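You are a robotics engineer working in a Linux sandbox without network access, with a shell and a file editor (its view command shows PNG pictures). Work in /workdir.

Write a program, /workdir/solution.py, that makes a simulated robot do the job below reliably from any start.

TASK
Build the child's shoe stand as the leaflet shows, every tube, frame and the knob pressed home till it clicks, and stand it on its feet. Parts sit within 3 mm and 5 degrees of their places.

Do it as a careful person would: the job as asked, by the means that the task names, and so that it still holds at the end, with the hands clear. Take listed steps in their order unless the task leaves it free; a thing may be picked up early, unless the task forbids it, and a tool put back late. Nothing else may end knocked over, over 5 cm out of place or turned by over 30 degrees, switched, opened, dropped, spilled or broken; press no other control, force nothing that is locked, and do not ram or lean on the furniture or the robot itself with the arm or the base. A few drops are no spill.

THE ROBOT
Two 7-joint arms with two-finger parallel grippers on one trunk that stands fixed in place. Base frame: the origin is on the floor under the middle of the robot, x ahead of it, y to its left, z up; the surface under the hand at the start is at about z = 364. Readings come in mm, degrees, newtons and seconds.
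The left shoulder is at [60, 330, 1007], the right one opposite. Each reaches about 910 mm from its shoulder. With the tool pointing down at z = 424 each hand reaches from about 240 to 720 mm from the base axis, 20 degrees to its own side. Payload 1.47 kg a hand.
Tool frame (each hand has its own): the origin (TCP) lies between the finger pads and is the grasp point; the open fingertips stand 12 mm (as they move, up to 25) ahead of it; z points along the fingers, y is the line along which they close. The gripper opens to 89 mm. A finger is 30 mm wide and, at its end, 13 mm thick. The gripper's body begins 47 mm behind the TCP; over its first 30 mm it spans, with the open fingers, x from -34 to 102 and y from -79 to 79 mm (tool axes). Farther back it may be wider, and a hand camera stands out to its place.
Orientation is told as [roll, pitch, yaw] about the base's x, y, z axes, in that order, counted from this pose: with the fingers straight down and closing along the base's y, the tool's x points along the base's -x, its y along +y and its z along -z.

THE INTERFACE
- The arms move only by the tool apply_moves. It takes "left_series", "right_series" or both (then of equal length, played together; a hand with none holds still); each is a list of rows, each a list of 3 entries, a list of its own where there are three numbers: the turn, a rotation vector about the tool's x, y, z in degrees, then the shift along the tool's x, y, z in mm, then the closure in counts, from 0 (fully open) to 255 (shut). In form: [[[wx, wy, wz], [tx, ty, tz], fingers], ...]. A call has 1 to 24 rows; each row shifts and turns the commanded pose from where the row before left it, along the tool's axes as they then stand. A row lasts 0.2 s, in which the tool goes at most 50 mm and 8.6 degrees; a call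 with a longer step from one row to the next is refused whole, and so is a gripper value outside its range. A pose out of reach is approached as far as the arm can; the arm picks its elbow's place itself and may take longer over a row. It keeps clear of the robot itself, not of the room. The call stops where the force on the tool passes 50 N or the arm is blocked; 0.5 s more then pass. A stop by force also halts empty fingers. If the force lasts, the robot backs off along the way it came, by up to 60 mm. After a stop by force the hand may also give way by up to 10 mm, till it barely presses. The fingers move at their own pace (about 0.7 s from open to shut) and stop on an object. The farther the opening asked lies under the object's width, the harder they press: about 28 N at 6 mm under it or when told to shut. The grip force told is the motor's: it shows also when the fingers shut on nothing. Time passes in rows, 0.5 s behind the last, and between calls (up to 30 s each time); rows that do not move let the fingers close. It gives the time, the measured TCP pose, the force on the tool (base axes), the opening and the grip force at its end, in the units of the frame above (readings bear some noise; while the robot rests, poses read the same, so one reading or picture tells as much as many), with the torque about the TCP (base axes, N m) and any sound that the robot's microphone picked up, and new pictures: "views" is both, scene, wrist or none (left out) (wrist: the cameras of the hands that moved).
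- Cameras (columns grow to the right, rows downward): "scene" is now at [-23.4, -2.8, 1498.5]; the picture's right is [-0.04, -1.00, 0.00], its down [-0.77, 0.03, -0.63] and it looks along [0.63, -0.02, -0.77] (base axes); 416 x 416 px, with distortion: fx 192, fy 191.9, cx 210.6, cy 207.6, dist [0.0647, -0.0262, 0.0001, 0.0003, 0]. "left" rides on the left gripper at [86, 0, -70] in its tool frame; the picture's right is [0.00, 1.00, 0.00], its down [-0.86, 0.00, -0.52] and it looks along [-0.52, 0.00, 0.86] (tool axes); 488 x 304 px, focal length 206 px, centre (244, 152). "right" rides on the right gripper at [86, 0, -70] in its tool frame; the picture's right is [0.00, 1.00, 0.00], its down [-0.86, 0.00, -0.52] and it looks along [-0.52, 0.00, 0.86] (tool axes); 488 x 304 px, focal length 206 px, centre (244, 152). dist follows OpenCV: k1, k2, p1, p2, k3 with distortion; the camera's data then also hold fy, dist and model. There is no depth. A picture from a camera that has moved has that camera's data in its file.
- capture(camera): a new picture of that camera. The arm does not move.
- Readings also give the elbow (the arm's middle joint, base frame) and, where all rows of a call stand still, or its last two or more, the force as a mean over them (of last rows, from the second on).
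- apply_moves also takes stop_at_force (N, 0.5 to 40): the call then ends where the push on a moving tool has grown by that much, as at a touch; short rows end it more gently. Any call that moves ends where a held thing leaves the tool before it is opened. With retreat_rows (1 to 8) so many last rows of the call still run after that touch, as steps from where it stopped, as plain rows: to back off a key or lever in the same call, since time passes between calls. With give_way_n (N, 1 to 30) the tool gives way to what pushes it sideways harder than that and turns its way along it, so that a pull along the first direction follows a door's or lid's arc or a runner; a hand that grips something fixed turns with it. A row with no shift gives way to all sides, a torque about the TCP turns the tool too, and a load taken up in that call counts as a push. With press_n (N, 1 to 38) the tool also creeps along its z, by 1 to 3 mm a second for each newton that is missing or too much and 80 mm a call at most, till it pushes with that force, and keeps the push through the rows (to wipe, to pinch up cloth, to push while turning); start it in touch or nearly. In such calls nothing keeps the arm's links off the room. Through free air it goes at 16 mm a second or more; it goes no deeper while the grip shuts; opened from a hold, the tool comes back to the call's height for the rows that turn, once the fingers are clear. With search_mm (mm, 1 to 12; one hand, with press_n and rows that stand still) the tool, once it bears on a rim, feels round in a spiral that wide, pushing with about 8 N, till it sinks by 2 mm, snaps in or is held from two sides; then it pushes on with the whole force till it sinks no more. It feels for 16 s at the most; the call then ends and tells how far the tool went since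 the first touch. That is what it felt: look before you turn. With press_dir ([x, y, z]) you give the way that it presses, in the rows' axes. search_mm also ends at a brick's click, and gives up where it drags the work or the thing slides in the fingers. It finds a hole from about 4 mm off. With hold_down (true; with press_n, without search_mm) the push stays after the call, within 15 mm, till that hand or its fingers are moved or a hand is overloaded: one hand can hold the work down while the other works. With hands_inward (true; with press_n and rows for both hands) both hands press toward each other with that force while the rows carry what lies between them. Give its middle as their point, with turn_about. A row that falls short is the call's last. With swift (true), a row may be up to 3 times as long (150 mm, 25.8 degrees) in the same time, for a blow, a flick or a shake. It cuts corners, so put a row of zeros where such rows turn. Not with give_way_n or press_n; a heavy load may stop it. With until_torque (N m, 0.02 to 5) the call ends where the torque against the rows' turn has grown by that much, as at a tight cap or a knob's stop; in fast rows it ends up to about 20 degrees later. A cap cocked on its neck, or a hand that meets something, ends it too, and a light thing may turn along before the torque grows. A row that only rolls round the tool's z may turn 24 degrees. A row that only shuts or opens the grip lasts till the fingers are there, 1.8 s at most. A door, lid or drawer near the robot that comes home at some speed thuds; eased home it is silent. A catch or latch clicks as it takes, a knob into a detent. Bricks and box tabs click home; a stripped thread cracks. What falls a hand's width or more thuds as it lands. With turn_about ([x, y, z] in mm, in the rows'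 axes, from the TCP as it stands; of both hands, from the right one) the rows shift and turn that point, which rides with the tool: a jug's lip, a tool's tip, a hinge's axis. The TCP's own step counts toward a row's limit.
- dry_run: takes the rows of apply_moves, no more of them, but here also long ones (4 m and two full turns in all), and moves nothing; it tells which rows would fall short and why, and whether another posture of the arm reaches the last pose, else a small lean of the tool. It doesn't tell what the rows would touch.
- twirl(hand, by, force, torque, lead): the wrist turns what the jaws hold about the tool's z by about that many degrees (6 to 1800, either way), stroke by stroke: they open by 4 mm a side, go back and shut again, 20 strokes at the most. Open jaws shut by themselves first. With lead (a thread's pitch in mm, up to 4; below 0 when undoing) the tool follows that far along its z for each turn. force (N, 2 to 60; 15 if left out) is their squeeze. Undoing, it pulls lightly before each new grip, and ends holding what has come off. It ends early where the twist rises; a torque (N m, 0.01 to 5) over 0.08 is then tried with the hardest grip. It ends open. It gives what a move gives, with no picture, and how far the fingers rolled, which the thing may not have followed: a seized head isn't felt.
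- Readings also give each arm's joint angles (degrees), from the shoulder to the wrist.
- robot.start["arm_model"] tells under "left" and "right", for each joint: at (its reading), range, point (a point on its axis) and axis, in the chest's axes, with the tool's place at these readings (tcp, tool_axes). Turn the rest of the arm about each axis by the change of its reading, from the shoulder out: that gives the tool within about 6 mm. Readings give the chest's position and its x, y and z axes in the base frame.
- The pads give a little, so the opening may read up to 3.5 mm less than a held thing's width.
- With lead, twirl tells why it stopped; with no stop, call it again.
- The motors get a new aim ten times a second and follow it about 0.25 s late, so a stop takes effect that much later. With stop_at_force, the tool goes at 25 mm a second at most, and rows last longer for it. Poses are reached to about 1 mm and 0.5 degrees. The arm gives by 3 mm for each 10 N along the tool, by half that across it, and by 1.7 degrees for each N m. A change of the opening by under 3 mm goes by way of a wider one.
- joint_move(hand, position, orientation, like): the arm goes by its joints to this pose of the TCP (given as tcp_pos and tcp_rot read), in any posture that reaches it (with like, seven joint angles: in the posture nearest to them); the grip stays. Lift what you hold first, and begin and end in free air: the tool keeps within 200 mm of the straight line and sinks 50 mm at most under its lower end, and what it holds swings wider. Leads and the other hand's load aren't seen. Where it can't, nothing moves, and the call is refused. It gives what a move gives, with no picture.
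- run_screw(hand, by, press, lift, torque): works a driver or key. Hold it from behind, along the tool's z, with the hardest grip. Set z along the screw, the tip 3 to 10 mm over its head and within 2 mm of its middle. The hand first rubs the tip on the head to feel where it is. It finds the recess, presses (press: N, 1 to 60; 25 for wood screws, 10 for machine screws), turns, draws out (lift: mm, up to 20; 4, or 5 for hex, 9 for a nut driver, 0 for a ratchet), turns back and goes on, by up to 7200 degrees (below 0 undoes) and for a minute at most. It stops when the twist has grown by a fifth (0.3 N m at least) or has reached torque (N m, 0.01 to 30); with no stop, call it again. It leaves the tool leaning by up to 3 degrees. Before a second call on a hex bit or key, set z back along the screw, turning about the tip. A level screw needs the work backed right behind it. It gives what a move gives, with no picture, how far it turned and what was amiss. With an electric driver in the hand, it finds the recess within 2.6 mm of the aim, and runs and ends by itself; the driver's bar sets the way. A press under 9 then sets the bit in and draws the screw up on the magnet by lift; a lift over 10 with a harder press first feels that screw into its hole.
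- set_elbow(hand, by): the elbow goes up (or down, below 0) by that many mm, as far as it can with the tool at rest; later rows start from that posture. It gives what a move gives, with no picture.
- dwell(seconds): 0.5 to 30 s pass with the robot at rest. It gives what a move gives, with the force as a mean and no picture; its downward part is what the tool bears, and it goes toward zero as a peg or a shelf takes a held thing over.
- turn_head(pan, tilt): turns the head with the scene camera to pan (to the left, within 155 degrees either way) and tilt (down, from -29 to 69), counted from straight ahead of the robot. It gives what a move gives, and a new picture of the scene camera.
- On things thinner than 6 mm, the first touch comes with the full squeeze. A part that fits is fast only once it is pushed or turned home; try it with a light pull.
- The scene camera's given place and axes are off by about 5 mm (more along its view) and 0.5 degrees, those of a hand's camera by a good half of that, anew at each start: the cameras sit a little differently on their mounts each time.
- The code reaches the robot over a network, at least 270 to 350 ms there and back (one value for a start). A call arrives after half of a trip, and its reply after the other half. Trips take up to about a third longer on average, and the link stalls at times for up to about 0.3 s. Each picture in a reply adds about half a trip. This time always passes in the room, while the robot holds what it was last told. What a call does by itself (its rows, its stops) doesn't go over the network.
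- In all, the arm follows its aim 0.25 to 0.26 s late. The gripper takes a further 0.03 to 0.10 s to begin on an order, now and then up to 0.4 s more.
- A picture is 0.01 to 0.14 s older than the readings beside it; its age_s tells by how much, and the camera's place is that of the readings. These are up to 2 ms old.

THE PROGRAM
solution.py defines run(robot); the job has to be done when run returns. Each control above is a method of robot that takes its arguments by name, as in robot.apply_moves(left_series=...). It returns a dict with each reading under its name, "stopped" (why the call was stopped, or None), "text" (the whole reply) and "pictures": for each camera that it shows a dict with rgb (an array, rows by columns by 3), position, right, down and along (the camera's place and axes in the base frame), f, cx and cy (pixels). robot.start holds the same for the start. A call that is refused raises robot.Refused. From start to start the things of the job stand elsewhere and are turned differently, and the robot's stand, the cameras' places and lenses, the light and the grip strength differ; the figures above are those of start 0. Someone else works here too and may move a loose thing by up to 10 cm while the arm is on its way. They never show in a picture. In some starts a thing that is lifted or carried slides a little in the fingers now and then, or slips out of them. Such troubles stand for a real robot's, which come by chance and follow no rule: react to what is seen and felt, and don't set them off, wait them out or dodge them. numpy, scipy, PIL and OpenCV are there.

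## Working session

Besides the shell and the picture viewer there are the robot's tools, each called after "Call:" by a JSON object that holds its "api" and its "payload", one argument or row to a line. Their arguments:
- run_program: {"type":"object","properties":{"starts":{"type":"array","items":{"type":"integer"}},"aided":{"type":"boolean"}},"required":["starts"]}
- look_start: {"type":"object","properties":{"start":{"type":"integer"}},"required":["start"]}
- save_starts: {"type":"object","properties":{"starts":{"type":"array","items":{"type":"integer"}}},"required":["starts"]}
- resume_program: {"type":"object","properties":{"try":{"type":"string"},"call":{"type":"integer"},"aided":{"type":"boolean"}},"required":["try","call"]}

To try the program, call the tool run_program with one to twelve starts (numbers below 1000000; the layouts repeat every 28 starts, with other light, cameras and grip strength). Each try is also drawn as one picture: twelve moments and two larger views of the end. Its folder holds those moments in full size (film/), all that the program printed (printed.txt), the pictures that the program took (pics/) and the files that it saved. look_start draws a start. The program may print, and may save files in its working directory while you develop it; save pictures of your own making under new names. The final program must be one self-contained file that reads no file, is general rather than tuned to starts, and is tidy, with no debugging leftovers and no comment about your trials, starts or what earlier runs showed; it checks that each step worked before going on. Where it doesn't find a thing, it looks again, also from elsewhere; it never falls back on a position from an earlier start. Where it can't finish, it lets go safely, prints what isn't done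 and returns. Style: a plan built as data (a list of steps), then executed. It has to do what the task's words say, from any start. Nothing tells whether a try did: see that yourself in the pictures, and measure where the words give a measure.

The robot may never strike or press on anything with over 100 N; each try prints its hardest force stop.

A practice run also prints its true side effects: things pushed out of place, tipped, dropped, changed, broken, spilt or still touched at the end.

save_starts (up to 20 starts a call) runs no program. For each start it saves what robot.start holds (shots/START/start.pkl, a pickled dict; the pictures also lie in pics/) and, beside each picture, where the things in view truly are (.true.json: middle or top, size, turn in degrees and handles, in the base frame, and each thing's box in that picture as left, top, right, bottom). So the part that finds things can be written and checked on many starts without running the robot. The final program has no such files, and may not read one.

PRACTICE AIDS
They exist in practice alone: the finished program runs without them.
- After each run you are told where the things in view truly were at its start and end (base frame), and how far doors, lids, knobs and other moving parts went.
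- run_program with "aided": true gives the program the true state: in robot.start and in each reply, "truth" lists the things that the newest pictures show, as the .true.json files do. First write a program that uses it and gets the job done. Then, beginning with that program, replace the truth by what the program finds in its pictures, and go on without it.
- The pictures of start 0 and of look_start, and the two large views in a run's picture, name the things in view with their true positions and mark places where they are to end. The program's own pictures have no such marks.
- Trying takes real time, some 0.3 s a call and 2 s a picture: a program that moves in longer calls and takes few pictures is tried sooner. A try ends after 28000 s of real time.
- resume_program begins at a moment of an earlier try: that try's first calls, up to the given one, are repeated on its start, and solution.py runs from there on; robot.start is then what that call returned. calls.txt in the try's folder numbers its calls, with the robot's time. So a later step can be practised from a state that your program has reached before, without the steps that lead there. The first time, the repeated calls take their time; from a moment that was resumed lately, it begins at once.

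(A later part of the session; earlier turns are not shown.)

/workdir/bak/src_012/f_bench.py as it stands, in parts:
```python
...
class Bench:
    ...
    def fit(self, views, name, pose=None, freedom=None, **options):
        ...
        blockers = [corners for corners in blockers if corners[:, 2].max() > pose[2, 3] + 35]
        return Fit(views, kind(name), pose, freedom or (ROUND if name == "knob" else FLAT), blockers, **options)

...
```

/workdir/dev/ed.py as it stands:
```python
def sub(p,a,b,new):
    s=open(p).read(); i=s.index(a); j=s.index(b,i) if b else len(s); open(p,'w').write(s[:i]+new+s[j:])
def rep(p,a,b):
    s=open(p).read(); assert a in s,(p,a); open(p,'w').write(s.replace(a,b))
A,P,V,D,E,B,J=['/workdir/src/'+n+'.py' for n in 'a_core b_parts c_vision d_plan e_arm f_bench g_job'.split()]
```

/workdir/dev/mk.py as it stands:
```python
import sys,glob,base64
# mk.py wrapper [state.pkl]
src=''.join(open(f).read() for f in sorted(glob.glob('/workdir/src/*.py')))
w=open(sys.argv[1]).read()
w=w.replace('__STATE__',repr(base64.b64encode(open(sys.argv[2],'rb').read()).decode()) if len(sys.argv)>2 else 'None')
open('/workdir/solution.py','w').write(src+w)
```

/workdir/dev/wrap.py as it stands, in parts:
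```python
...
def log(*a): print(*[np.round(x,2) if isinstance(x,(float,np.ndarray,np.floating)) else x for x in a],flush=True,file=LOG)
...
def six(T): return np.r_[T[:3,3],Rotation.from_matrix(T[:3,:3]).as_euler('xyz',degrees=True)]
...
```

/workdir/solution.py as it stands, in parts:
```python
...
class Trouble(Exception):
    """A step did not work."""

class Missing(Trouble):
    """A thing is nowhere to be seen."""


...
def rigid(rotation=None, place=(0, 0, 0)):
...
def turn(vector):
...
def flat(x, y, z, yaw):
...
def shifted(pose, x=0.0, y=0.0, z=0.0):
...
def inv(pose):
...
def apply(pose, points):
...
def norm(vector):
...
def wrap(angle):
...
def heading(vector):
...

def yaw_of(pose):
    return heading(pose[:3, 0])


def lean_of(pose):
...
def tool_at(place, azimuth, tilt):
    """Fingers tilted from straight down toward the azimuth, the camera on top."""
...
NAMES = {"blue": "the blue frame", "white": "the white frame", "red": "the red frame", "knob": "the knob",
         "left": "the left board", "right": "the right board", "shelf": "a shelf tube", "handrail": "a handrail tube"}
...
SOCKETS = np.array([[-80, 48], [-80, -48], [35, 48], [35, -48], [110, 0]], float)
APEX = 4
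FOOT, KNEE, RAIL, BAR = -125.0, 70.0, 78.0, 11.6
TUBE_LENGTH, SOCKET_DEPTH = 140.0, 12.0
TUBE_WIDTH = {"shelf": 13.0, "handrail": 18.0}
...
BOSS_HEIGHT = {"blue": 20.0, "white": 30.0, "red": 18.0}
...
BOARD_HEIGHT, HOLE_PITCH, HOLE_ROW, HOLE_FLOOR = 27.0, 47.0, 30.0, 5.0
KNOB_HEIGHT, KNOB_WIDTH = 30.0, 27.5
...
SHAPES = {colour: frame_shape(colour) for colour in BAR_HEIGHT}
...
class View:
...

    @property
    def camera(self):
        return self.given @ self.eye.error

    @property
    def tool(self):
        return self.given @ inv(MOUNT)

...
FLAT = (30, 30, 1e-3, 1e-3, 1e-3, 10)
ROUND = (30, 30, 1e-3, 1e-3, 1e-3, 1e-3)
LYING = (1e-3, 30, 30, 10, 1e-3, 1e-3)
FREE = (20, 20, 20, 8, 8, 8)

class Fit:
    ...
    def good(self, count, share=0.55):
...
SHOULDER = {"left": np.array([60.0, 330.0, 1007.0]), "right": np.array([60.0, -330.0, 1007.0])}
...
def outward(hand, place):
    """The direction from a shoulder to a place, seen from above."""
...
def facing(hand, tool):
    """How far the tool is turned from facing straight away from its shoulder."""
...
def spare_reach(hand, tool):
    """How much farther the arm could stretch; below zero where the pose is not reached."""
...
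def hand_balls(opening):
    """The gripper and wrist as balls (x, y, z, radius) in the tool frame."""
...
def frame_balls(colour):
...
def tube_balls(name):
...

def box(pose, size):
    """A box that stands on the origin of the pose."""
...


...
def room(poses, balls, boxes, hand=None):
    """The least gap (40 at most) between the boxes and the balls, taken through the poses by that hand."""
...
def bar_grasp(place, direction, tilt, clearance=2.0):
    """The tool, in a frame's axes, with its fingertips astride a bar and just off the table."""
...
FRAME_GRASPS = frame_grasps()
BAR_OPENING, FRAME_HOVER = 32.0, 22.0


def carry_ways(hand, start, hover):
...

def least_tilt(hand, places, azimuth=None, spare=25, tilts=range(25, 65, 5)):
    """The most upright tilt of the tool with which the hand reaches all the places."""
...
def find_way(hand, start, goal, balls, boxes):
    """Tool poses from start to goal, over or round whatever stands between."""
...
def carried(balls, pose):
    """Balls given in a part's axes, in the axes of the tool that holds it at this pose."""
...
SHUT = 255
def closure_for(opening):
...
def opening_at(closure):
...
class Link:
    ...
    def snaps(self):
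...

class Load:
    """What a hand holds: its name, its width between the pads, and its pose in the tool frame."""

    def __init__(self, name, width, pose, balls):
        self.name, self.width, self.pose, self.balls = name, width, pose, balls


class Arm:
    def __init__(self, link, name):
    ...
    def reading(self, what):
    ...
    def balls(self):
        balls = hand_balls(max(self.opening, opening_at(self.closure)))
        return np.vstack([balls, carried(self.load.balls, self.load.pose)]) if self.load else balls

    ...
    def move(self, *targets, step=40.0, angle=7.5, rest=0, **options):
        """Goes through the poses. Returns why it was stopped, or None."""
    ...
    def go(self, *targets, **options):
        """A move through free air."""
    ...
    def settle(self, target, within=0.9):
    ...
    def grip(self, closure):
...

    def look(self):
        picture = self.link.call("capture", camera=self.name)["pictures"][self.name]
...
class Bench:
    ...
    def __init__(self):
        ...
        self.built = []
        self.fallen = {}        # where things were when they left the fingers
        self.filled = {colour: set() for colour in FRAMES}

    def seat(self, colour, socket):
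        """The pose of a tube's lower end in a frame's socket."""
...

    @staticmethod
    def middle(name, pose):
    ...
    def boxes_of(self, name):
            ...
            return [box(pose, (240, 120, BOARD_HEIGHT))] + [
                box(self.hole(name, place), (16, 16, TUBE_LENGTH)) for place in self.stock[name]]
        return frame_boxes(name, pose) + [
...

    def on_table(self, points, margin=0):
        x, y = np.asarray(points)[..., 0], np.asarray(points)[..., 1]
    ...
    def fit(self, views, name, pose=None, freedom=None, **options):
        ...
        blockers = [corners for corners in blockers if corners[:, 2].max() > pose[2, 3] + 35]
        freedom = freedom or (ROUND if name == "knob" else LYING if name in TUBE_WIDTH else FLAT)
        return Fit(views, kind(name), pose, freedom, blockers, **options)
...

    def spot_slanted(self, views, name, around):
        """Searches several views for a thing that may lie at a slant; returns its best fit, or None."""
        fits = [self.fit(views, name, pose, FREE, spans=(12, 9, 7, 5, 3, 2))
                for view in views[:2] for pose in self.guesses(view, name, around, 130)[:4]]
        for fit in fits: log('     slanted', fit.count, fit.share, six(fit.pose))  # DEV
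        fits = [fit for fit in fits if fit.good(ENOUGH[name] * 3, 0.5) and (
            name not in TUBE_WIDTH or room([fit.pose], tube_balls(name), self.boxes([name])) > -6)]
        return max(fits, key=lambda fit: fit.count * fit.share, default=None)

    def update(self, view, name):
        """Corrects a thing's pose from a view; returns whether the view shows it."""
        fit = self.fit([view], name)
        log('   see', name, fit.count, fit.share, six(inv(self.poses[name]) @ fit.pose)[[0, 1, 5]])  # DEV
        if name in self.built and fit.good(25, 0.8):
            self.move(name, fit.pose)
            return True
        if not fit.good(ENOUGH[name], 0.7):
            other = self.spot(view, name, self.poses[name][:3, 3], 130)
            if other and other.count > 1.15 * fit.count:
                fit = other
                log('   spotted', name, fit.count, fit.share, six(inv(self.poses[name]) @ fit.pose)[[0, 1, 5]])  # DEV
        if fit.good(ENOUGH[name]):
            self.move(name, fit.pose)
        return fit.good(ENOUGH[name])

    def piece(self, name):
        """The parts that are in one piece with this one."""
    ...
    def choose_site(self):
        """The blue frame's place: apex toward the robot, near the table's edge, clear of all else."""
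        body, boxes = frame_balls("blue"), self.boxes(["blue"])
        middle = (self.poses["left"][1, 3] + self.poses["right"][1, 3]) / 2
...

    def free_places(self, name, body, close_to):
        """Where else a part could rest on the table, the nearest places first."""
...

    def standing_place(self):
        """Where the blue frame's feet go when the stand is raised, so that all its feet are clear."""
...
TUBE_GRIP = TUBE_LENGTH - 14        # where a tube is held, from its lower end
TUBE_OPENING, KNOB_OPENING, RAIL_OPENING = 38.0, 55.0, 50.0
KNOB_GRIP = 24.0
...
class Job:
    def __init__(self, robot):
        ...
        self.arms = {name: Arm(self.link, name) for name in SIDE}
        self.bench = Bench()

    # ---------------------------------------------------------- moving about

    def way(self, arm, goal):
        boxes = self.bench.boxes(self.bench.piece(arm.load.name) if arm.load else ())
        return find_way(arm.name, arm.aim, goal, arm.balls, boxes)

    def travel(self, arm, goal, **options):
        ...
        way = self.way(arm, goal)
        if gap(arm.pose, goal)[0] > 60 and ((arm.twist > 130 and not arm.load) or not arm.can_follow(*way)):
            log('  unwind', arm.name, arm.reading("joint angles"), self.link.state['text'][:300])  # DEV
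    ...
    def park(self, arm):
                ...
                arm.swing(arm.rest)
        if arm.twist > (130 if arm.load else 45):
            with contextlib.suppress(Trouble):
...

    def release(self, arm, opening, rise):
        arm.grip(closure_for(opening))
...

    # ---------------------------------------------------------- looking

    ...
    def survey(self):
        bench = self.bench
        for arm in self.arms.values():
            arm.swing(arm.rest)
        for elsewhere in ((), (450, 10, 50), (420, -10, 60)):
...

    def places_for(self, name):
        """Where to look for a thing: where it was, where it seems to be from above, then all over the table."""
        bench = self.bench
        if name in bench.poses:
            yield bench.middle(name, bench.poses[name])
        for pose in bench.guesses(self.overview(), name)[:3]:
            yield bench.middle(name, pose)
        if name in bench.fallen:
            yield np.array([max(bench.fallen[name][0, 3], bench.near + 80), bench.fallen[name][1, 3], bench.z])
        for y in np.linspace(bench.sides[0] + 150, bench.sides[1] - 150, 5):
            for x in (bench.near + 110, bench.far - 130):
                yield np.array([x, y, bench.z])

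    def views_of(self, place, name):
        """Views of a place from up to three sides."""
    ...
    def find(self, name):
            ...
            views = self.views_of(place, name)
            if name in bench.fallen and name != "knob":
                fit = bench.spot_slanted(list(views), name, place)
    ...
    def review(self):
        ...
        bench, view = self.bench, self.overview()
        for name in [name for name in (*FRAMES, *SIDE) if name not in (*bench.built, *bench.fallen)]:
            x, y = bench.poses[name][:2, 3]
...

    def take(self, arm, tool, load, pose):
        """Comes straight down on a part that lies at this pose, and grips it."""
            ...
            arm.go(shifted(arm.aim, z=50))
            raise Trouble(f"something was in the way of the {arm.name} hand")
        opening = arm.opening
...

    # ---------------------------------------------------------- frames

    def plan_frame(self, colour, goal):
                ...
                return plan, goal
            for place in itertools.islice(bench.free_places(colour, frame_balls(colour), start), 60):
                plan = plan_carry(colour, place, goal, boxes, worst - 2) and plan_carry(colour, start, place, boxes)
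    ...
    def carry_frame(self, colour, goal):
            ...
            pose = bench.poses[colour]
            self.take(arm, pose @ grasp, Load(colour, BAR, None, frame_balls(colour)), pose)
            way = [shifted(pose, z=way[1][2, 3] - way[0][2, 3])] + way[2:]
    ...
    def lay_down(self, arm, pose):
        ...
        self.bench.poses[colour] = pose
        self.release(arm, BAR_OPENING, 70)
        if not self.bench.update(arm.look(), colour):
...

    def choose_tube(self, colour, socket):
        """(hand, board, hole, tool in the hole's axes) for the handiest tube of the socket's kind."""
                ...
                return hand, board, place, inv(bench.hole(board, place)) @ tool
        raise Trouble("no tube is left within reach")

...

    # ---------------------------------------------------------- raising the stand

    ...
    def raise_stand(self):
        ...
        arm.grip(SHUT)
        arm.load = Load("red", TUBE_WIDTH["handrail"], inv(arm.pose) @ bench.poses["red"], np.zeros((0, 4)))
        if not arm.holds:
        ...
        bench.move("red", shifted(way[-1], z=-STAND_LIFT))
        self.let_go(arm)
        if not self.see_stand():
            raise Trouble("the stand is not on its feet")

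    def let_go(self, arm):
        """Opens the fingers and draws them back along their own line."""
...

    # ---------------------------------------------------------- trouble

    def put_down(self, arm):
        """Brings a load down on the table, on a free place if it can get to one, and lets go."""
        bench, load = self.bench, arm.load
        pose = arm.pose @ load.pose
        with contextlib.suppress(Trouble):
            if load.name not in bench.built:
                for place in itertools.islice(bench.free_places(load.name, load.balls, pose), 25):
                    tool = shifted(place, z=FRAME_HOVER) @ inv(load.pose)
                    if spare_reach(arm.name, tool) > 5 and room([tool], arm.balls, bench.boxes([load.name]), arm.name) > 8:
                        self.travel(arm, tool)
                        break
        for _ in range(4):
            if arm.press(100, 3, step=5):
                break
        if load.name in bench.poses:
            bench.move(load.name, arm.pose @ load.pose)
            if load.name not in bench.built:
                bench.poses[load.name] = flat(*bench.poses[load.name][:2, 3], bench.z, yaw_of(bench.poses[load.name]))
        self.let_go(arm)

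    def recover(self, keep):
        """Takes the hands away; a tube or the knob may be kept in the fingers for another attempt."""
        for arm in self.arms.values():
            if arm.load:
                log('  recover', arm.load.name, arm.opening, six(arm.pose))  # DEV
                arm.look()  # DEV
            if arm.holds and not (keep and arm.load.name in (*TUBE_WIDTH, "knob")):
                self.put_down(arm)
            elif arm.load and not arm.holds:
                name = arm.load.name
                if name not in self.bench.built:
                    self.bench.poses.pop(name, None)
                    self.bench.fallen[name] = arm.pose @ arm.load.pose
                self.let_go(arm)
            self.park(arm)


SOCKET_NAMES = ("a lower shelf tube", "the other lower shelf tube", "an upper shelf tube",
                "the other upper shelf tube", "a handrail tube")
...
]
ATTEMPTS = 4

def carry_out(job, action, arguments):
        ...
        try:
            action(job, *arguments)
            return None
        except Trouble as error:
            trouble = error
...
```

```bash
cd /workdir && cp -r src bak/src_019 && cd dev && cat > /tmp/e2.py <<'EOF'
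from ed import *
# ---- core
rep(A,'''def yaw_of(pose):
    return heading(pose[:3, 0])
''','''def yaw_of(pose):
    return wrap(heading(pose[:3, 1]) - 90)
''')
# ---- vision
rep(V,'''LYING = (1e-3, 30, 30, 10, 1e-3, 1e-3)
''','')
# ---- planning
rep(D,'''def least_tilt(hand''','''def plan_pickup(name, pose, table, boxes):
    """(hand, tool, the tube's pose, whether it can go into a socket so) for a lying tube, or None."""
    choices = []
    for end in (pose, pose @ rigid(turn([180, 0, 0]), [0, 0, TUBE_LENGTH])):
        direction, lean = heading(end[:3, 2]), lean_of(end)
        end = flat(*end[:3, 3], direction) @ rigid(turn([0, lean, 0]))
        for hand, along, tilt in itertools.product(SIDE, range(15, 130, 10), (0, 15, 30, 45, 55)):
            x, y, z = apply(end, [0, 0, along])
            tool = shifted(bar_grasp((x, y), direction, tilt, max(2, z - table - 10)), z=table)
            spare = min(spare_reach(hand, tool), spare_reach(hand, shifted(tool, z=60)))
            ready = abs(lean - 90) < 0.1 and tilt == 0 and along > 70
            if spare > 5:
                cost = 100 * (not ready) + 0.4 * tilt + 0.2 * abs(along - (105 if ready else 70)) \\
                    + 0.1 * abs(facing(hand, tool)) + 0.03 * abs(y - SHOULDER[hand][1]) + max(0, 30 - spare)
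                choices.append((cost, hand, tool, end, ready))
    balls = hand_balls(TUBE_WIDTH[name] + LYING_PLAY)
    for _, hand, tool, end, ready in sorted(choices, key=lambda item: item[0]):
        if room([shifted(tool, z=z) for z in (0, 20, 40, 60)], balls, boxes, hand) > 2:
            return hand, tool, end, ready
    return None


def least_tilt(hand''')
rep(D,'''BAR_OPENING, FRAME_HOVER = 32.0, 22.0
''','''BAR_OPENING, FRAME_HOVER = 32.0, 22.0
LYING_PLAY = 14.0       # how much wider than a lying tube the fingers are set
''')
rep(D,'''def box(pose, size):''','''def part_balls(name):
    if name == "knob":
        return np.array([[0, 0, 15, 15.0]])
    return tube_balls(name) if name in TUBE_WIDTH else frame_balls(name)


def box(pose, size):''')
# ---- arm
sub(E,'class Load:','class Arm:','''class Load:
    """What a hand holds: its width between the pads, its pose in the tool frame, and the opening that frees it."""

    def __init__(self, name, width, pose, opening):
        self.name, self.width, self.pose, self.opening = name, width, pose, opening


''')
rep(E,'carried(self.load.balls, self.load.pose)','carried(part_balls(self.load.name), self.load.pose)')
rep(E,'''    @property
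    def holds(self):''','''    @property
    def strained(self):
        return self.twist > 130 or (not self.load and self.reading("joint angles")[5] < 0)

    @property
    def holds(self):''')
rep(E,'''    def look(self):''','''    def release(self, rise, straight_up=True):
        """Opens the fingers and takes them up, or back along their own line."""
        self.grip(closure_for(self.load.opening))
        self.load = None
        self.move(shifted(self.aim, z=rise) if straight_up else self.aim @ rigid(None, [0, 0, -rise]), step=25)
        self.aim = self.pose

    def look(self):''')
# ---- bench
rep(B,'''        self.fallen = {}        # where things were when they left the fingers
''','''        self.astray = {}        # things that may lie anyhow, and about where
''')
sub(B,'    def seat(self','    @staticmethod','''    def seat(self, name, place):
        """The pose of a tube's lower end in a board's hole or a frame's socket."""
        if name in SIDE:
            return self.poses[name] @ flat(place, HOLE_ROW, HOLE_FLOOR, 90)
        return self.poses[name] @ flat(*SOCKETS[place], BOSS_HEIGHT[name] - SOCKET_DEPTH, 0)

''')
rep(B,'self.hole(name, place)','self.seat(name, place)')
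rep(B,'self.fallen','self.astray')
rep(B,'''ROUND if name == "knob" else LYING if name in TUBE_WIDTH else FLAT''','''ROUND if name == "knob" else FLAT''')
rep(B,'''    def on_table(self''','''    def table(self):
        return box(flat(self.near + 400, np.mean(self.sides), self.z - 30, 0), (800, np.ptp(self.sides), 30))

    def on_table(self''')
sub(B,'    def spot_slanted(self','    def update(self','''    def spot_slanted(self, views, name, around):
        """Searches several views for a thing that may lie at a slant; returns its best fit, or None."""
        def best(poses):
            fits = [self.fit(views, name, pose, FREE, spans=(12, 9, 7, 5, 3, 2)) for pose in poses]
            fits = [fit for fit in fits if name not in TUBE_WIDTH or (
                abs(lean_of(fit.pose) - 90) < 35 and room([fit.pose], tube_balls(name), [*self.boxes([name]), self.table()]) > -6)]
            return max(fits, key=lambda fit: fit.count * fit.share, default=None)

        fit = best([pose for view in views for pose in self.guesses(view, name, around, 130)[:4]])
        if fit and name in TUBE_WIDTH:
            fit = best([fit.pose @ flat(0, 0, along, 0) for along in (0, -15, 15, -35, 35, -60, 60)])
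        log('     slanted', fit and (fit.count, fit.share, six(fit.pose)))  # DEV
        if not fit or not fit.good(ENOUGH[name] * 3, 0.62 if name in TUBE_WIDTH else 0.5):
            return None
        level = self.resting(name, fit.pose)
        if abs(apply(fit.pose, part_balls(name)[:, :3]) - apply(level, part_balls(name)[:, :3])).max() < 4:
            fit.pose = level
        return fit

    def resting(self, name, pose):
        """The pose of a thing that has come to rest level on the table under this pose."""
        if name in TUBE_WIDTH and lean_of(pose) > 45:
            return flat(*self.middle(name, pose)[:2], self.z, heading(pose[:3, 2])) @ SHAPES[name].lying
        return flat(*pose[:2, 3], self.z, yaw_of(pose))

''')
rep(B,'''        body, boxes = frame_balls("blue"), self.boxes(["blue"])''','''        body, boxes = frame_balls("blue"), self.boxes(["blue"])''')
sub(B,'    def free_places(self','    def standing_place','''    def free_places(self, name, close_to):
        """Where else a part could rest on the table, the nearest places first."""
        body, boxes = part_balls(name), self.boxes([name])
        middle = self.middle(name, close_to)
        attitude = shifted(self.resting(name, close_to), -middle[0], -middle[1])
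        places = itertools.product(np.arange(self.near + 60, self.far - 20, 30),
                                   np.arange(self.sides[0] + 60, self.sides[1] - 60, 40), range(-180, 180, 30))
        for x, y, turned in sorted(places, key=lambda p: norm(p[:2] - middle[:2]) + 1.2 * abs(p[2])):
            pose = flat(x, y, 0, turned) @ attitude
            if self.on_table(apply(pose, body[:, :3]), 10 if name in FRAMES else 45) and room([pose], body, boxes) > 10:
                yield pose

''')
# ---- job
rep(J,'TUBE_OPENING, KNOB_OPENING, RAIL_OPENING = 38.0, 55.0, 50.0','TUBE_OPENING, LEANING_OPENING, KNOB_OPENING, RAIL_OPENING = 44.0, 60.0, 55.0, 50.0')
rep(J,'''        self.bench = Bench()
''','''        self.bench = Bench()
        self.last_hole = None
''')
rep(J,'''        boxes = self.bench.boxes(self.bench.piece(arm.load.name) if arm.load else ())
        return find_way(arm.name, arm.aim, goal, arm.balls, boxes)''','''        bench = self.bench
        boxes = bench.boxes(bench.piece(arm.load.name) if arm.load else ()) + ([bench.table()] if bench.sides else [])
        return find_way(arm.name, arm.aim, goal, arm.balls, boxes)''')
rep(J,'((arm.twist > 130 and not arm.load) or not arm.can_follow(*way))','((arm.strained and not arm.load) or not arm.can_follow(*way))')
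rep(J,'if arm.twist > (130 if arm.load else 45):','if arm.strained or (arm.twist > 45 and not arm.load):')
sub(J,'    def release(self, arm, opening','    # ---------------------------------------------------------- looking','')
sub(J,'    def places_for(self','    def views_of(self','''    def places_for(self, name):
        """Where to look for a thing: where it was, where it seems to be from above, then all over the table."""
        bench = self.bench
        last = bench.middle(name, bench.poses[name]) if name in bench.poses else bench.astray.get(name)
        if last is not None:
            yield last
        if name not in TUBE_WIDTH:
            for pose in bench.guesses(self.overview(), name)[:3]:
                yield pose[:3, 3]
        sweep = [np.array([x, y, bench.z]) for y in np.linspace(bench.sides[0] + 130, bench.sides[1] - 130, 5)
                 for x in (bench.near + 100, bench.far - 120)]
        yield from sorted(sweep, key=lambda place: 0 if last is None else norm(place - last))

''')
rep(J,'bench.fallen and name != "knob"','bench.astray and name != "knob"')
rep(J,'(*bench.built, *bench.fallen)','(*bench.built, *bench.astray)')
sub(J,'    def take(self','    # ---------------------------------------------------------- frames','''    def take(self, arm, tool, name, width, pose):
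        """Comes straight down on a part that lies at this pose, and grips it."""
        high = arm.pose[2, 3] - tool[2, 3]
        arm.settle(shifted(tool, z=high), within=1.0)
        if arm.press(high, 4, step=5) and arm.pose[2, 3] > tool[2, 3] + 4:
            arm.go(shifted(arm.aim, z=50))
            raise Trouble(f"something was in the way of the {arm.name} hand")
        opening = opening_at(arm.closure)
        arm.grip(SHUT)
        arm.load = Load(name, width, inv(arm.pose) @ pose, opening)
        log('  took', name, arm.opening, six(inv(tool) @ arm.pose))  # DEV
        if not arm.holds:
            arm.release(60)
            raise Trouble(f"the {arm.name} hand did not get hold of {NAMES[name]}")
        arm.load.pose[1, 3] -= (inv(arm.pose) @ tool)[1, 3]

    def press_home(self, arm, home, clear, forces):
        """Lowers the load, from so far over its home, till it clicks. Returns whether it did."""
        tool, heard = home @ inv(arm.load.pose), self.link.snaps()

        def high():
            return arm.pose[2, 3] - tool[2, 3]

        def ended():
            return self.link.snaps() > heard or not arm.holds or high() < -8

        def press(force):
            arm.press(high() + 4 + force, force)
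            log('  press', force, arm.pose[:3, 3] - tool[:3, 3], arm.force, arm.opening, self.link.snaps() - heard)  # DEV

        arm.settle(shifted(tool, z=clear))
        for force in forces:
            press(force)
            if not ended() and high() > 7:      # it stands on a rim
                arm.move(arm.aim, rest=2, press_n=12, search_mm=7, press_dir=(-arm.aim[2, :3]).tolist())
                arm.aim = arm.pose
                log('  search', arm.pose[:3, 3] - tool[:3, 3], arm.force, self.link.snaps() - heard, self.link.state['text'][-90:].replace('\\n', ' '))  # DEV
            if ended() or high() > 7:
                break
        else:                                   # it is in, but cocked: it rights itself if let go for a moment
            arm.grip(closure_for(arm.load.width + 10))
            arm.move(shifted(tool, z=high()), step=5)
            arm.grip(SHUT)
            log('  regrip', arm.opening)  # DEV
            if not ended():
                press(forces[-1])
        if self.link.snaps() == heard:
            arm.go(shifted(arm.pose, z=clear + 5 - high()), step=15)
        return self.link.snaps() > heard

''')
rep(J,'bench.free_places(colour, frame_balls(colour), start)','bench.free_places(colour, start)')
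rep(J,'self.take(arm, pose @ grasp, Load(colour, BAR, None, frame_balls(colour)), pose)','self.take(arm, pose @ grasp, colour, BAR, pose)')
rep(J,'self.release(arm, BAR_OPENING, 70)','arm.release(70)')
sub(J,'    def choose_tube(self','    # ---------------------------------------------------------- raising the stand','''    def choose_tube(self, colour, socket, places, opening):
        """(hand, place, tool in the tube's axes) for the handiest of the tubes that stand at these places."""
        bench = self.bench
        over = apply(bench.seat(colour, socket), [0, 0, TUBE_GRIP + 50])
        choices = []
        for hand, place, turned in itertools.product(SIDE, places, (0, 30, -30, 60, -60)):
            seat, owner = bench.seat(*place), place[0]
            top = apply(seat, [0, 0, TUBE_GRIP])
            azimuth = yaw_of(seat) + 180 * (abs(wrap(yaw_of(seat) - outward(hand, top))) > 90) + turned
            tilts = least_tilt(hand, [over]), least_tilt(hand, [top, top + [0, 0, 50]], azimuth)
            if all(tilts):
                cost = max(tilts) + 0.3 * abs(turned) + 0.02 * SIDE.get(owner, -SIDE[hand]) * top[1] \\
                    + 25 * (hand != owner) + 22 * ((owner == "left") != (colour == "blue"))
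                choices.append((cost, hand, place, tool_at(top, azimuth, max(tilts))))
        for _, hand, place, tool in sorted(choices, key=lambda item: item[0]):
            if room([tool, shifted(tool, z=25), shifted(tool, z=50)], hand_balls(opening), bench.boxes(), hand) > 1:
                return hand, place, inv(bench.seat(*place)) @ tool
        raise Trouble("no tube is left within reach")

    def draw_tube(self, colour, socket, places, opening=TUBE_OPENING):
        """Draws a tube for a socket from one of these places; returns the hand that holds it."""
        bench, name = self.bench, tube_for(socket)
        hand, place, tool = self.choose_tube(colour, socket, places, opening)
        arm, owner = self.arms[hand], place[0]
        arm.closure = closure_for(opening)
        self.approach(owner, lambda: (arm, shifted(bench.seat(*place) @ tool, z=50), None))
        pose = bench.seat(*place)
        if owner in SIDE and bench.stock[owner].pop(place[1], None):
            self.last_hole, bench.astray[name] = place, pose[:3, 3]
        self.take(arm, pose @ tool, name, TUBE_WIDTH[name], pose)
        arm.go(shifted(arm.aim, z=50), step=15)
        return arm

    def pick_up_tube(self, name):
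        """Takes a tube that lies about, after laying it flat on a free place if it lies badly."""
        bench = self.bench
        for _ in range(3):
            self.find(name)
            plan = plan_pickup(name, bench.poses[name], bench.z, bench.boxes([name]))
            if not plan:
                raise Trouble(f"{NAMES[name]} lies where no hand can take it")
            hand, tool, pose, ready = plan
            log('  pickup', hand, six(tool), six(inv(tool) @ pose), ready)  # DEV
            arm = self.arms[hand]
            arm.closure = closure_for(TUBE_WIDTH[name] + LYING_PLAY)
            self.travel(arm, shifted(tool, z=60))
            self.take(arm, tool, name, TUBE_WIDTH[name], pose)
            arm.go(shifted(arm.aim, z=60), step=15)
            if ready:
                del bench.poses[name]
                return arm
            self.put_down(arm)
        raise Trouble(f"{NAMES[name]} could not be laid flat")

    def take_tube(self, colour, socket):
        """Takes a new tube; or one that was lost, which may have dropped into its hole or its socket."""
        bench, name = self.bench, tube_for(socket)
        if name not in bench.astray:
            return self.draw_tube(colour, socket, [(board, place) for board in SIDE
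                                                   for place, there in bench.stock[board].items() if there == name])
        if name not in bench.poses:
            for place, opening in ((self.last_hole, TUBE_OPENING), ((colour, socket), LEANING_OPENING)):
                with contextlib.suppress(NoHold):
                    return self.draw_tube(colour, socket, [place], opening)
        return self.pick_up_tube(name)

    def fit_upright(self, arm, colour, home, clear):
        """Presses a held tube or the knob home at a place on a frame, and lets go."""
        bench, load = self.bench, arm.load

        def aim():
            """The load's pose when it is home, spun so that the hand has room."""
            pose = bench.poses[colour] @ home
            spin = -facing(arm.name, pose @ inv(load.pose))
            poses = [pose @ flat(0, 0, 0, spin + turned) for turned in (0, 15, -15, 30, -30)]
            return max(poses, key=lambda pose: min(4, spare_reach(arm.name, pose @ inv(load.pose)), room(
                [pose @ inv(load.pose)], hand_balls(load.opening), bench.boxes([load.name]), arm.name)))

        for _ in range(4):
            self.approach(colour, lambda: (arm, shifted(aim(), z=clear + 25) @ inv(load.pose), None))
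            if self.press_home(arm, aim(), clear, (10, 20)):
                return arm.release(45, straight_up=lean_of(arm.aim) > 115)
        raise Trouble(f"{NAMES[load.name]} did not click home")

    def fit_tube(self, colour, socket):
        arm = self.holder(tube_for(socket)) or self.take_tube(colour, socket)
        self.fit_upright(arm, colour, inv(self.bench.poses[colour]) @ self.bench.seat(colour, socket), 22)
        self.bench.filled[colour].add(socket)

    # ---------------------------------------------------------- the knob

    def take_knob(self, home):
        bench = self.bench
        if "knob" in bench.astray:      # it may have dropped onto its peg
            bench.poses.setdefault("knob", shifted(bench.poses["red"] @ home, z=2))

        def grasp():
            cap = apply(bench.poses["knob"], [0, 0, KNOB_GRIP])
            places = [shifted(bench.poses["red"] @ home, z=KNOB_GRIP + 45)[:3, 3], cap]
            choices = [(tilt + 0.1 * abs(turned) + 0.02 * abs(cap[1] - SHOULDER[hand][1]), hand,
                        tool_at(cap, outward(hand, cap) + turned, tilt) @ rigid(None, [0, 0, -8]))
                       for hand in SIDE for turned in (0, 30, -30, 60, -60, 90, -90)
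                       for tilt in range(least_tilt(hand, places, tilts=range(20, 60, 5)) or 60, 60, 5)]
            for _, hand, tool in sorted(choices, key=lambda item: item[0]):
                if spare_reach(hand, tool) > 10 and room([tool, shifted(tool, z=35), shifted(tool, z=70)],
                                                         hand_balls(KNOB_OPENING), bench.boxes(["knob"]), hand) > 3:
                    self.arms[hand].closure = closure_for(KNOB_OPENING)
                    return self.arms[hand], shifted(tool, z=55), inv(bench.poses["knob"]) @ tool
            raise Trouble("the knob is out of reach")

        arm, tool = self.approach("knob", grasp)
        pose = bench.poses["knob"]
        self.take(arm, pose @ tool, "knob", KNOB_WIDTH, pose)
        arm.go(shifted(arm.aim, z=50), step=20)
        return arm

    def fit_knob(self):
        bench = self.bench
        home = flat(*SOCKETS[APEX], BOSS_HEIGHT["red"], 0)
        self.fit_upright(self.holder("knob") or self.take_knob(home), "red", home, 18)
        bench.poses["knob"] = bench.poses["red"] @ home
        bench.built.append("knob")

''')
rep(J,'''            raise Trouble(f"something was in the way of the {arm.name} hand")''','''            raise NoHold(f"something was in the way of the {arm.name} hand")''')
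rep(J,'''raise Trouble(f"the {arm.name} hand did not get hold of {NAMES[name]}")''','''raise NoHold(f"the {arm.name} hand did not get hold of {NAMES[name]}")''')
rep(J,'raise Trouble("no tube is left within reach")','raise NoHold("no tube is left within reach")')
rep(A,'''class Missing(Trouble):''','''class NoHold(Trouble):
    """A hand did not get what it reached for."""


class Missing(Trouble):''')
rep(J,'''Load("red", TUBE_WIDTH["handrail"], inv(arm.pose) @ bench.poses["red"], np.zeros((0, 4)))''','''Load("red", TUBE_WIDTH["handrail"], inv(arm.pose) @ bench.poses["red"], RAIL_OPENING + 4)''')
rep(J,'''        self.let_go(arm)
        if not self.see_stand():''','''        arm.release(80, straight_up=False)
        if not self.see_stand():''')
sub(J,'    def let_go(self','SOCKET_NAMES =','''    # ---------------------------------------------------------- trouble

    def put_down(self, arm):
        """Brings a load down on the table, on a free place if it can get to one, and lets go."""
        bench, load = self.bench, arm.load
        boxes, lying = bench.boxes([load.name]), load.name in TUBE_WIDTH and load.name in bench.poses

        def suits(place):
            tools = [shifted(place, z=z) @ inv(load.pose) for z in (0, 30, 60)]
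            if spare_reach(arm.name, tools[0]) < 5 or room(tools, hand_balls(load.opening), boxes, arm.name) < 8:
                return False
            return not lying or (plan_pickup(load.name, place, bench.z, boxes) or [False])[-1]

        if load.name not in bench.built:
            place = next(filter(suits, bench.free_places(load.name, arm.pose @ load.pose)), None)
            if place is not None:
                with contextlib.suppress(Trouble):
                    self.travel(arm, shifted(place, z=FRAME_HOVER) @ inv(load.pose))
        for _ in range(4):
            if not arm.holds or arm.press(100, 3, step=4):
                break
        if not arm.holds:
            raise Trouble(f"{NAMES[load.name]} slipped from the fingers")
        pose = arm.pose @ load.pose
        bench.move(load.name, pose if load.name in bench.built else bench.resting(load.name, pose))
        arm.release(70, straight_up=load.name not in bench.built)

    def note_loss(self, arm):
        bench, name = self.bench, arm.load.name
        if name not in bench.built:
            place = np.array([*(arm.pose @ arm.load.pose)[:2, 3], bench.z])
            bench.astray[name] = (place + bench.astray.get(name, place)) / 2
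            bench.poses.pop(name, None)
        arm.release(60, straight_up=name not in bench.built)

    def recover(self, keep):
        """Takes the hands away; a well held tube or the knob may be kept for another attempt."""
        for arm in self.arms.values():
            if arm.load:  # DEV
                log('  recover', arm.load.name, arm.opening, six(arm.pose))  # DEV
                arm.look()  # DEV
            if arm.holds and not (keep and (arm.load.name == "knob" or arm.load.name not in self.bench.poses)):
                with contextlib.suppress(Trouble):
                    self.put_down(arm)
            if arm.load and not arm.holds:
                self.note_loss(arm)
            self.park(arm)


''')
rep(J,'''            action(job, *arguments)
            return None''','''            action(job, *arguments)
            job.bench.astray.clear()
            return None''')
rep(J,'ATTEMPTS = 4','ATTEMPTS = 5')
EOF
PYTHONPATH=. python /tmp/e2.py && cd .. && grep -n "fallen\|\.hole(\|let_go\|self.release" src/*.py; cat > dev/lint.py <<'EOF'
import ast,sys,builtins,symtable
src=open(sys.argv[1]).read(); t=symtable.symtable(src,'s','exec')
top={s.get_name() for s in t.get_symbols() if s.is_assigned() or s.is_imported() or s.is_namespace()}
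used=set()
def walk(x):
    for s in x.get_symbols():
        if s.is_global() and s.is_referenced():
            used.add(s.get_name())
            if s.get_name() not in top and not hasattr(builtins,s.get_name()): print('undefined',s.get_name(),x.get_name())
        if x.get_type()=='function' and s.is_local() and not s.is_referenced() and not s.is_parameter() and s.get_name()!='_' and not any(s.get_name() in c.get_identifiers() for c in x.get_children()): print('unused local',s.get_name(),x.get_name())
    for c in x.get_children(): walk(c)
walk(t); print('unused top',sorted(top-used))
tree=ast.parse(src); attrs={n.attr for n in ast.walk(tree) if isinstance(n,ast.Attribute) and isinstance(n.ctx,ast.Load)}
print('unused methods',[f.name for c in ast.walk(tree) if isinstance(c,ast.ClassDef) for f in c.body if isinstance(f,ast.FunctionDef) and f.name not in attrs and not f.name.startswith('__')])
EOF
python dev/mk.py dev/wrap.py; python dev/lint.py solution.py
```

```text
unused local side bar
unused local angles drum
unused local side finger_pieces
unused local shape __init__
unused local span __init__
unused local elbow arm_balls
unused local x standing_place
unused local tilts views_of
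unused local azimuth views_of
unused local spin aim
unused local places grasp
unused local middle see_stand
unused local attitudes see_stand
unused local score see_stand
unused local along see_stand
unused local turned see_stand
unused top ['frame_shape']
unused methods []
```

```bash
cd /workdir && cat > dev/inj_body.py <<'EOF'

# fault injection for testing the recovery code
import random
def injecting(action,mode,rng,lo=1,hi=15):
    def step(job,*args):
        key=(action.__name__,args); S=job.__dict__.setdefault('inj',{})
        if key in S: return action(job,*args)
        S[key]=1
        if isinstance(mode,(int,float)):
            real_take=job.take
            def take(arm,*a):
                real_take(arm,*a); y=inv(arm.load.pose)[:3,1]
                arm.load.pose=arm.load.pose@rigid(turn(y*mode)); log('LEAN',mode)
            job.take=take
            try: return action(job,*args)
            finally: job.take=real_take
        left=[rng.randint(lo,hi)]; real=job.link.call
        def call(name,**k):
            for arm in job.arms.values():
                rows=k.get(arm.name+'_series')
                if name=='apply_moves' and rows and arm.load and rows[0][2]==255 and left[0] is not None:
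                    wide=closure_for(arm.load.width+16); at=None
                    for i,r in enumerate(rows):
                        if norm(r[1])>1: left[0]-=1
                        if left[0]<0 and at is None: at=i
                    if k.get('stop_at_force'):
                        k={arm.name+'_series':(rows:=[])}; at=0
                    if at is not None:
                        rows+=[[[0,0,0],[0,0,0],255] for _ in range(max(0,at+7-len(rows)))]
                        for r in rows[at:at+3]: r[2]=wide
                        del rows[24:]
                        log('DROP',arm.load.name,'call',job.link.robot.n+1,'row',at,'of',len(rows)); left[0]=None
                        r=real(name,**k); real('dwell',seconds=1); return r
            return real(name,**k)
        job.link.call=call
        try: action(job,*args)
        finally: job.link.call=real
    return step
run0=run
def run(robot):
    global carry_out
    seed,modes,last=MODES[tuple(robot.start['left_tcp_pos']+robot.start['right_tcp_pos'])]
    rng=random.Random(seed); log('MODES',seed,modes)
    for i,m in modes.items(): PLAN[i]=(PLAN[i][0],injecting(PLAN[i][1],m,rng,1,15 if 'tube' in PLAN[i][0] else 22),PLAN[i][2])
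    del PLAN[last+1:]
    real=carry_out
    def carry_out(job,action,arguments):
        t=real(job,action,arguments)
        if t and len(arguments)==2:
            log('GAVE UP',t); job.bench.astray.clear()
            for n in TUBE_WIDTH:
                if n in job.bench.poses: job.bench.poses.pop(n)
            return None
        return t
    run0(robot)
EOF
cat > dev/inj.py <<'EOF'
import sys,pickle,subprocess
def build(modes):
    subprocess.run(['python','/workdir/dev/mk.py','/workdir/dev/wrap.py'])
    M={}
    for s,(m,last) in modes.items():
        st=pickle.load(open(f'/workdir/shots/{s}/start.pkl','rb')); M[tuple(st['left_tcp_pos']+st['right_tcp_pos'])]=(s,m,last)
    assert len(M)==len(modes)
    open('/workdir/solution.py','a').write(f'\nMODES={M!r}\n'+open('/workdir/dev/inj_body.py').read()); print(list(modes))
EOF
cd dev && python - <<'EOF'
from inj import *
m={s:({2:'d',4:'d',6:'d'} if s%2 else {3:'d',5:'d'},6) for s in range(50020,50030)}
m[50030]=({2:3,3:5,4:6.5,5:8,6:5},6); m[50031]=({2:-4,3:-5.5,4:-7,5:4.5,6:-7},6)
build(m)
EOF
```

```text
[50020, 50021, 50022, 50023, 50024, 50025, 50026, 50027, 50028, 50029, 50030, 50031]
```

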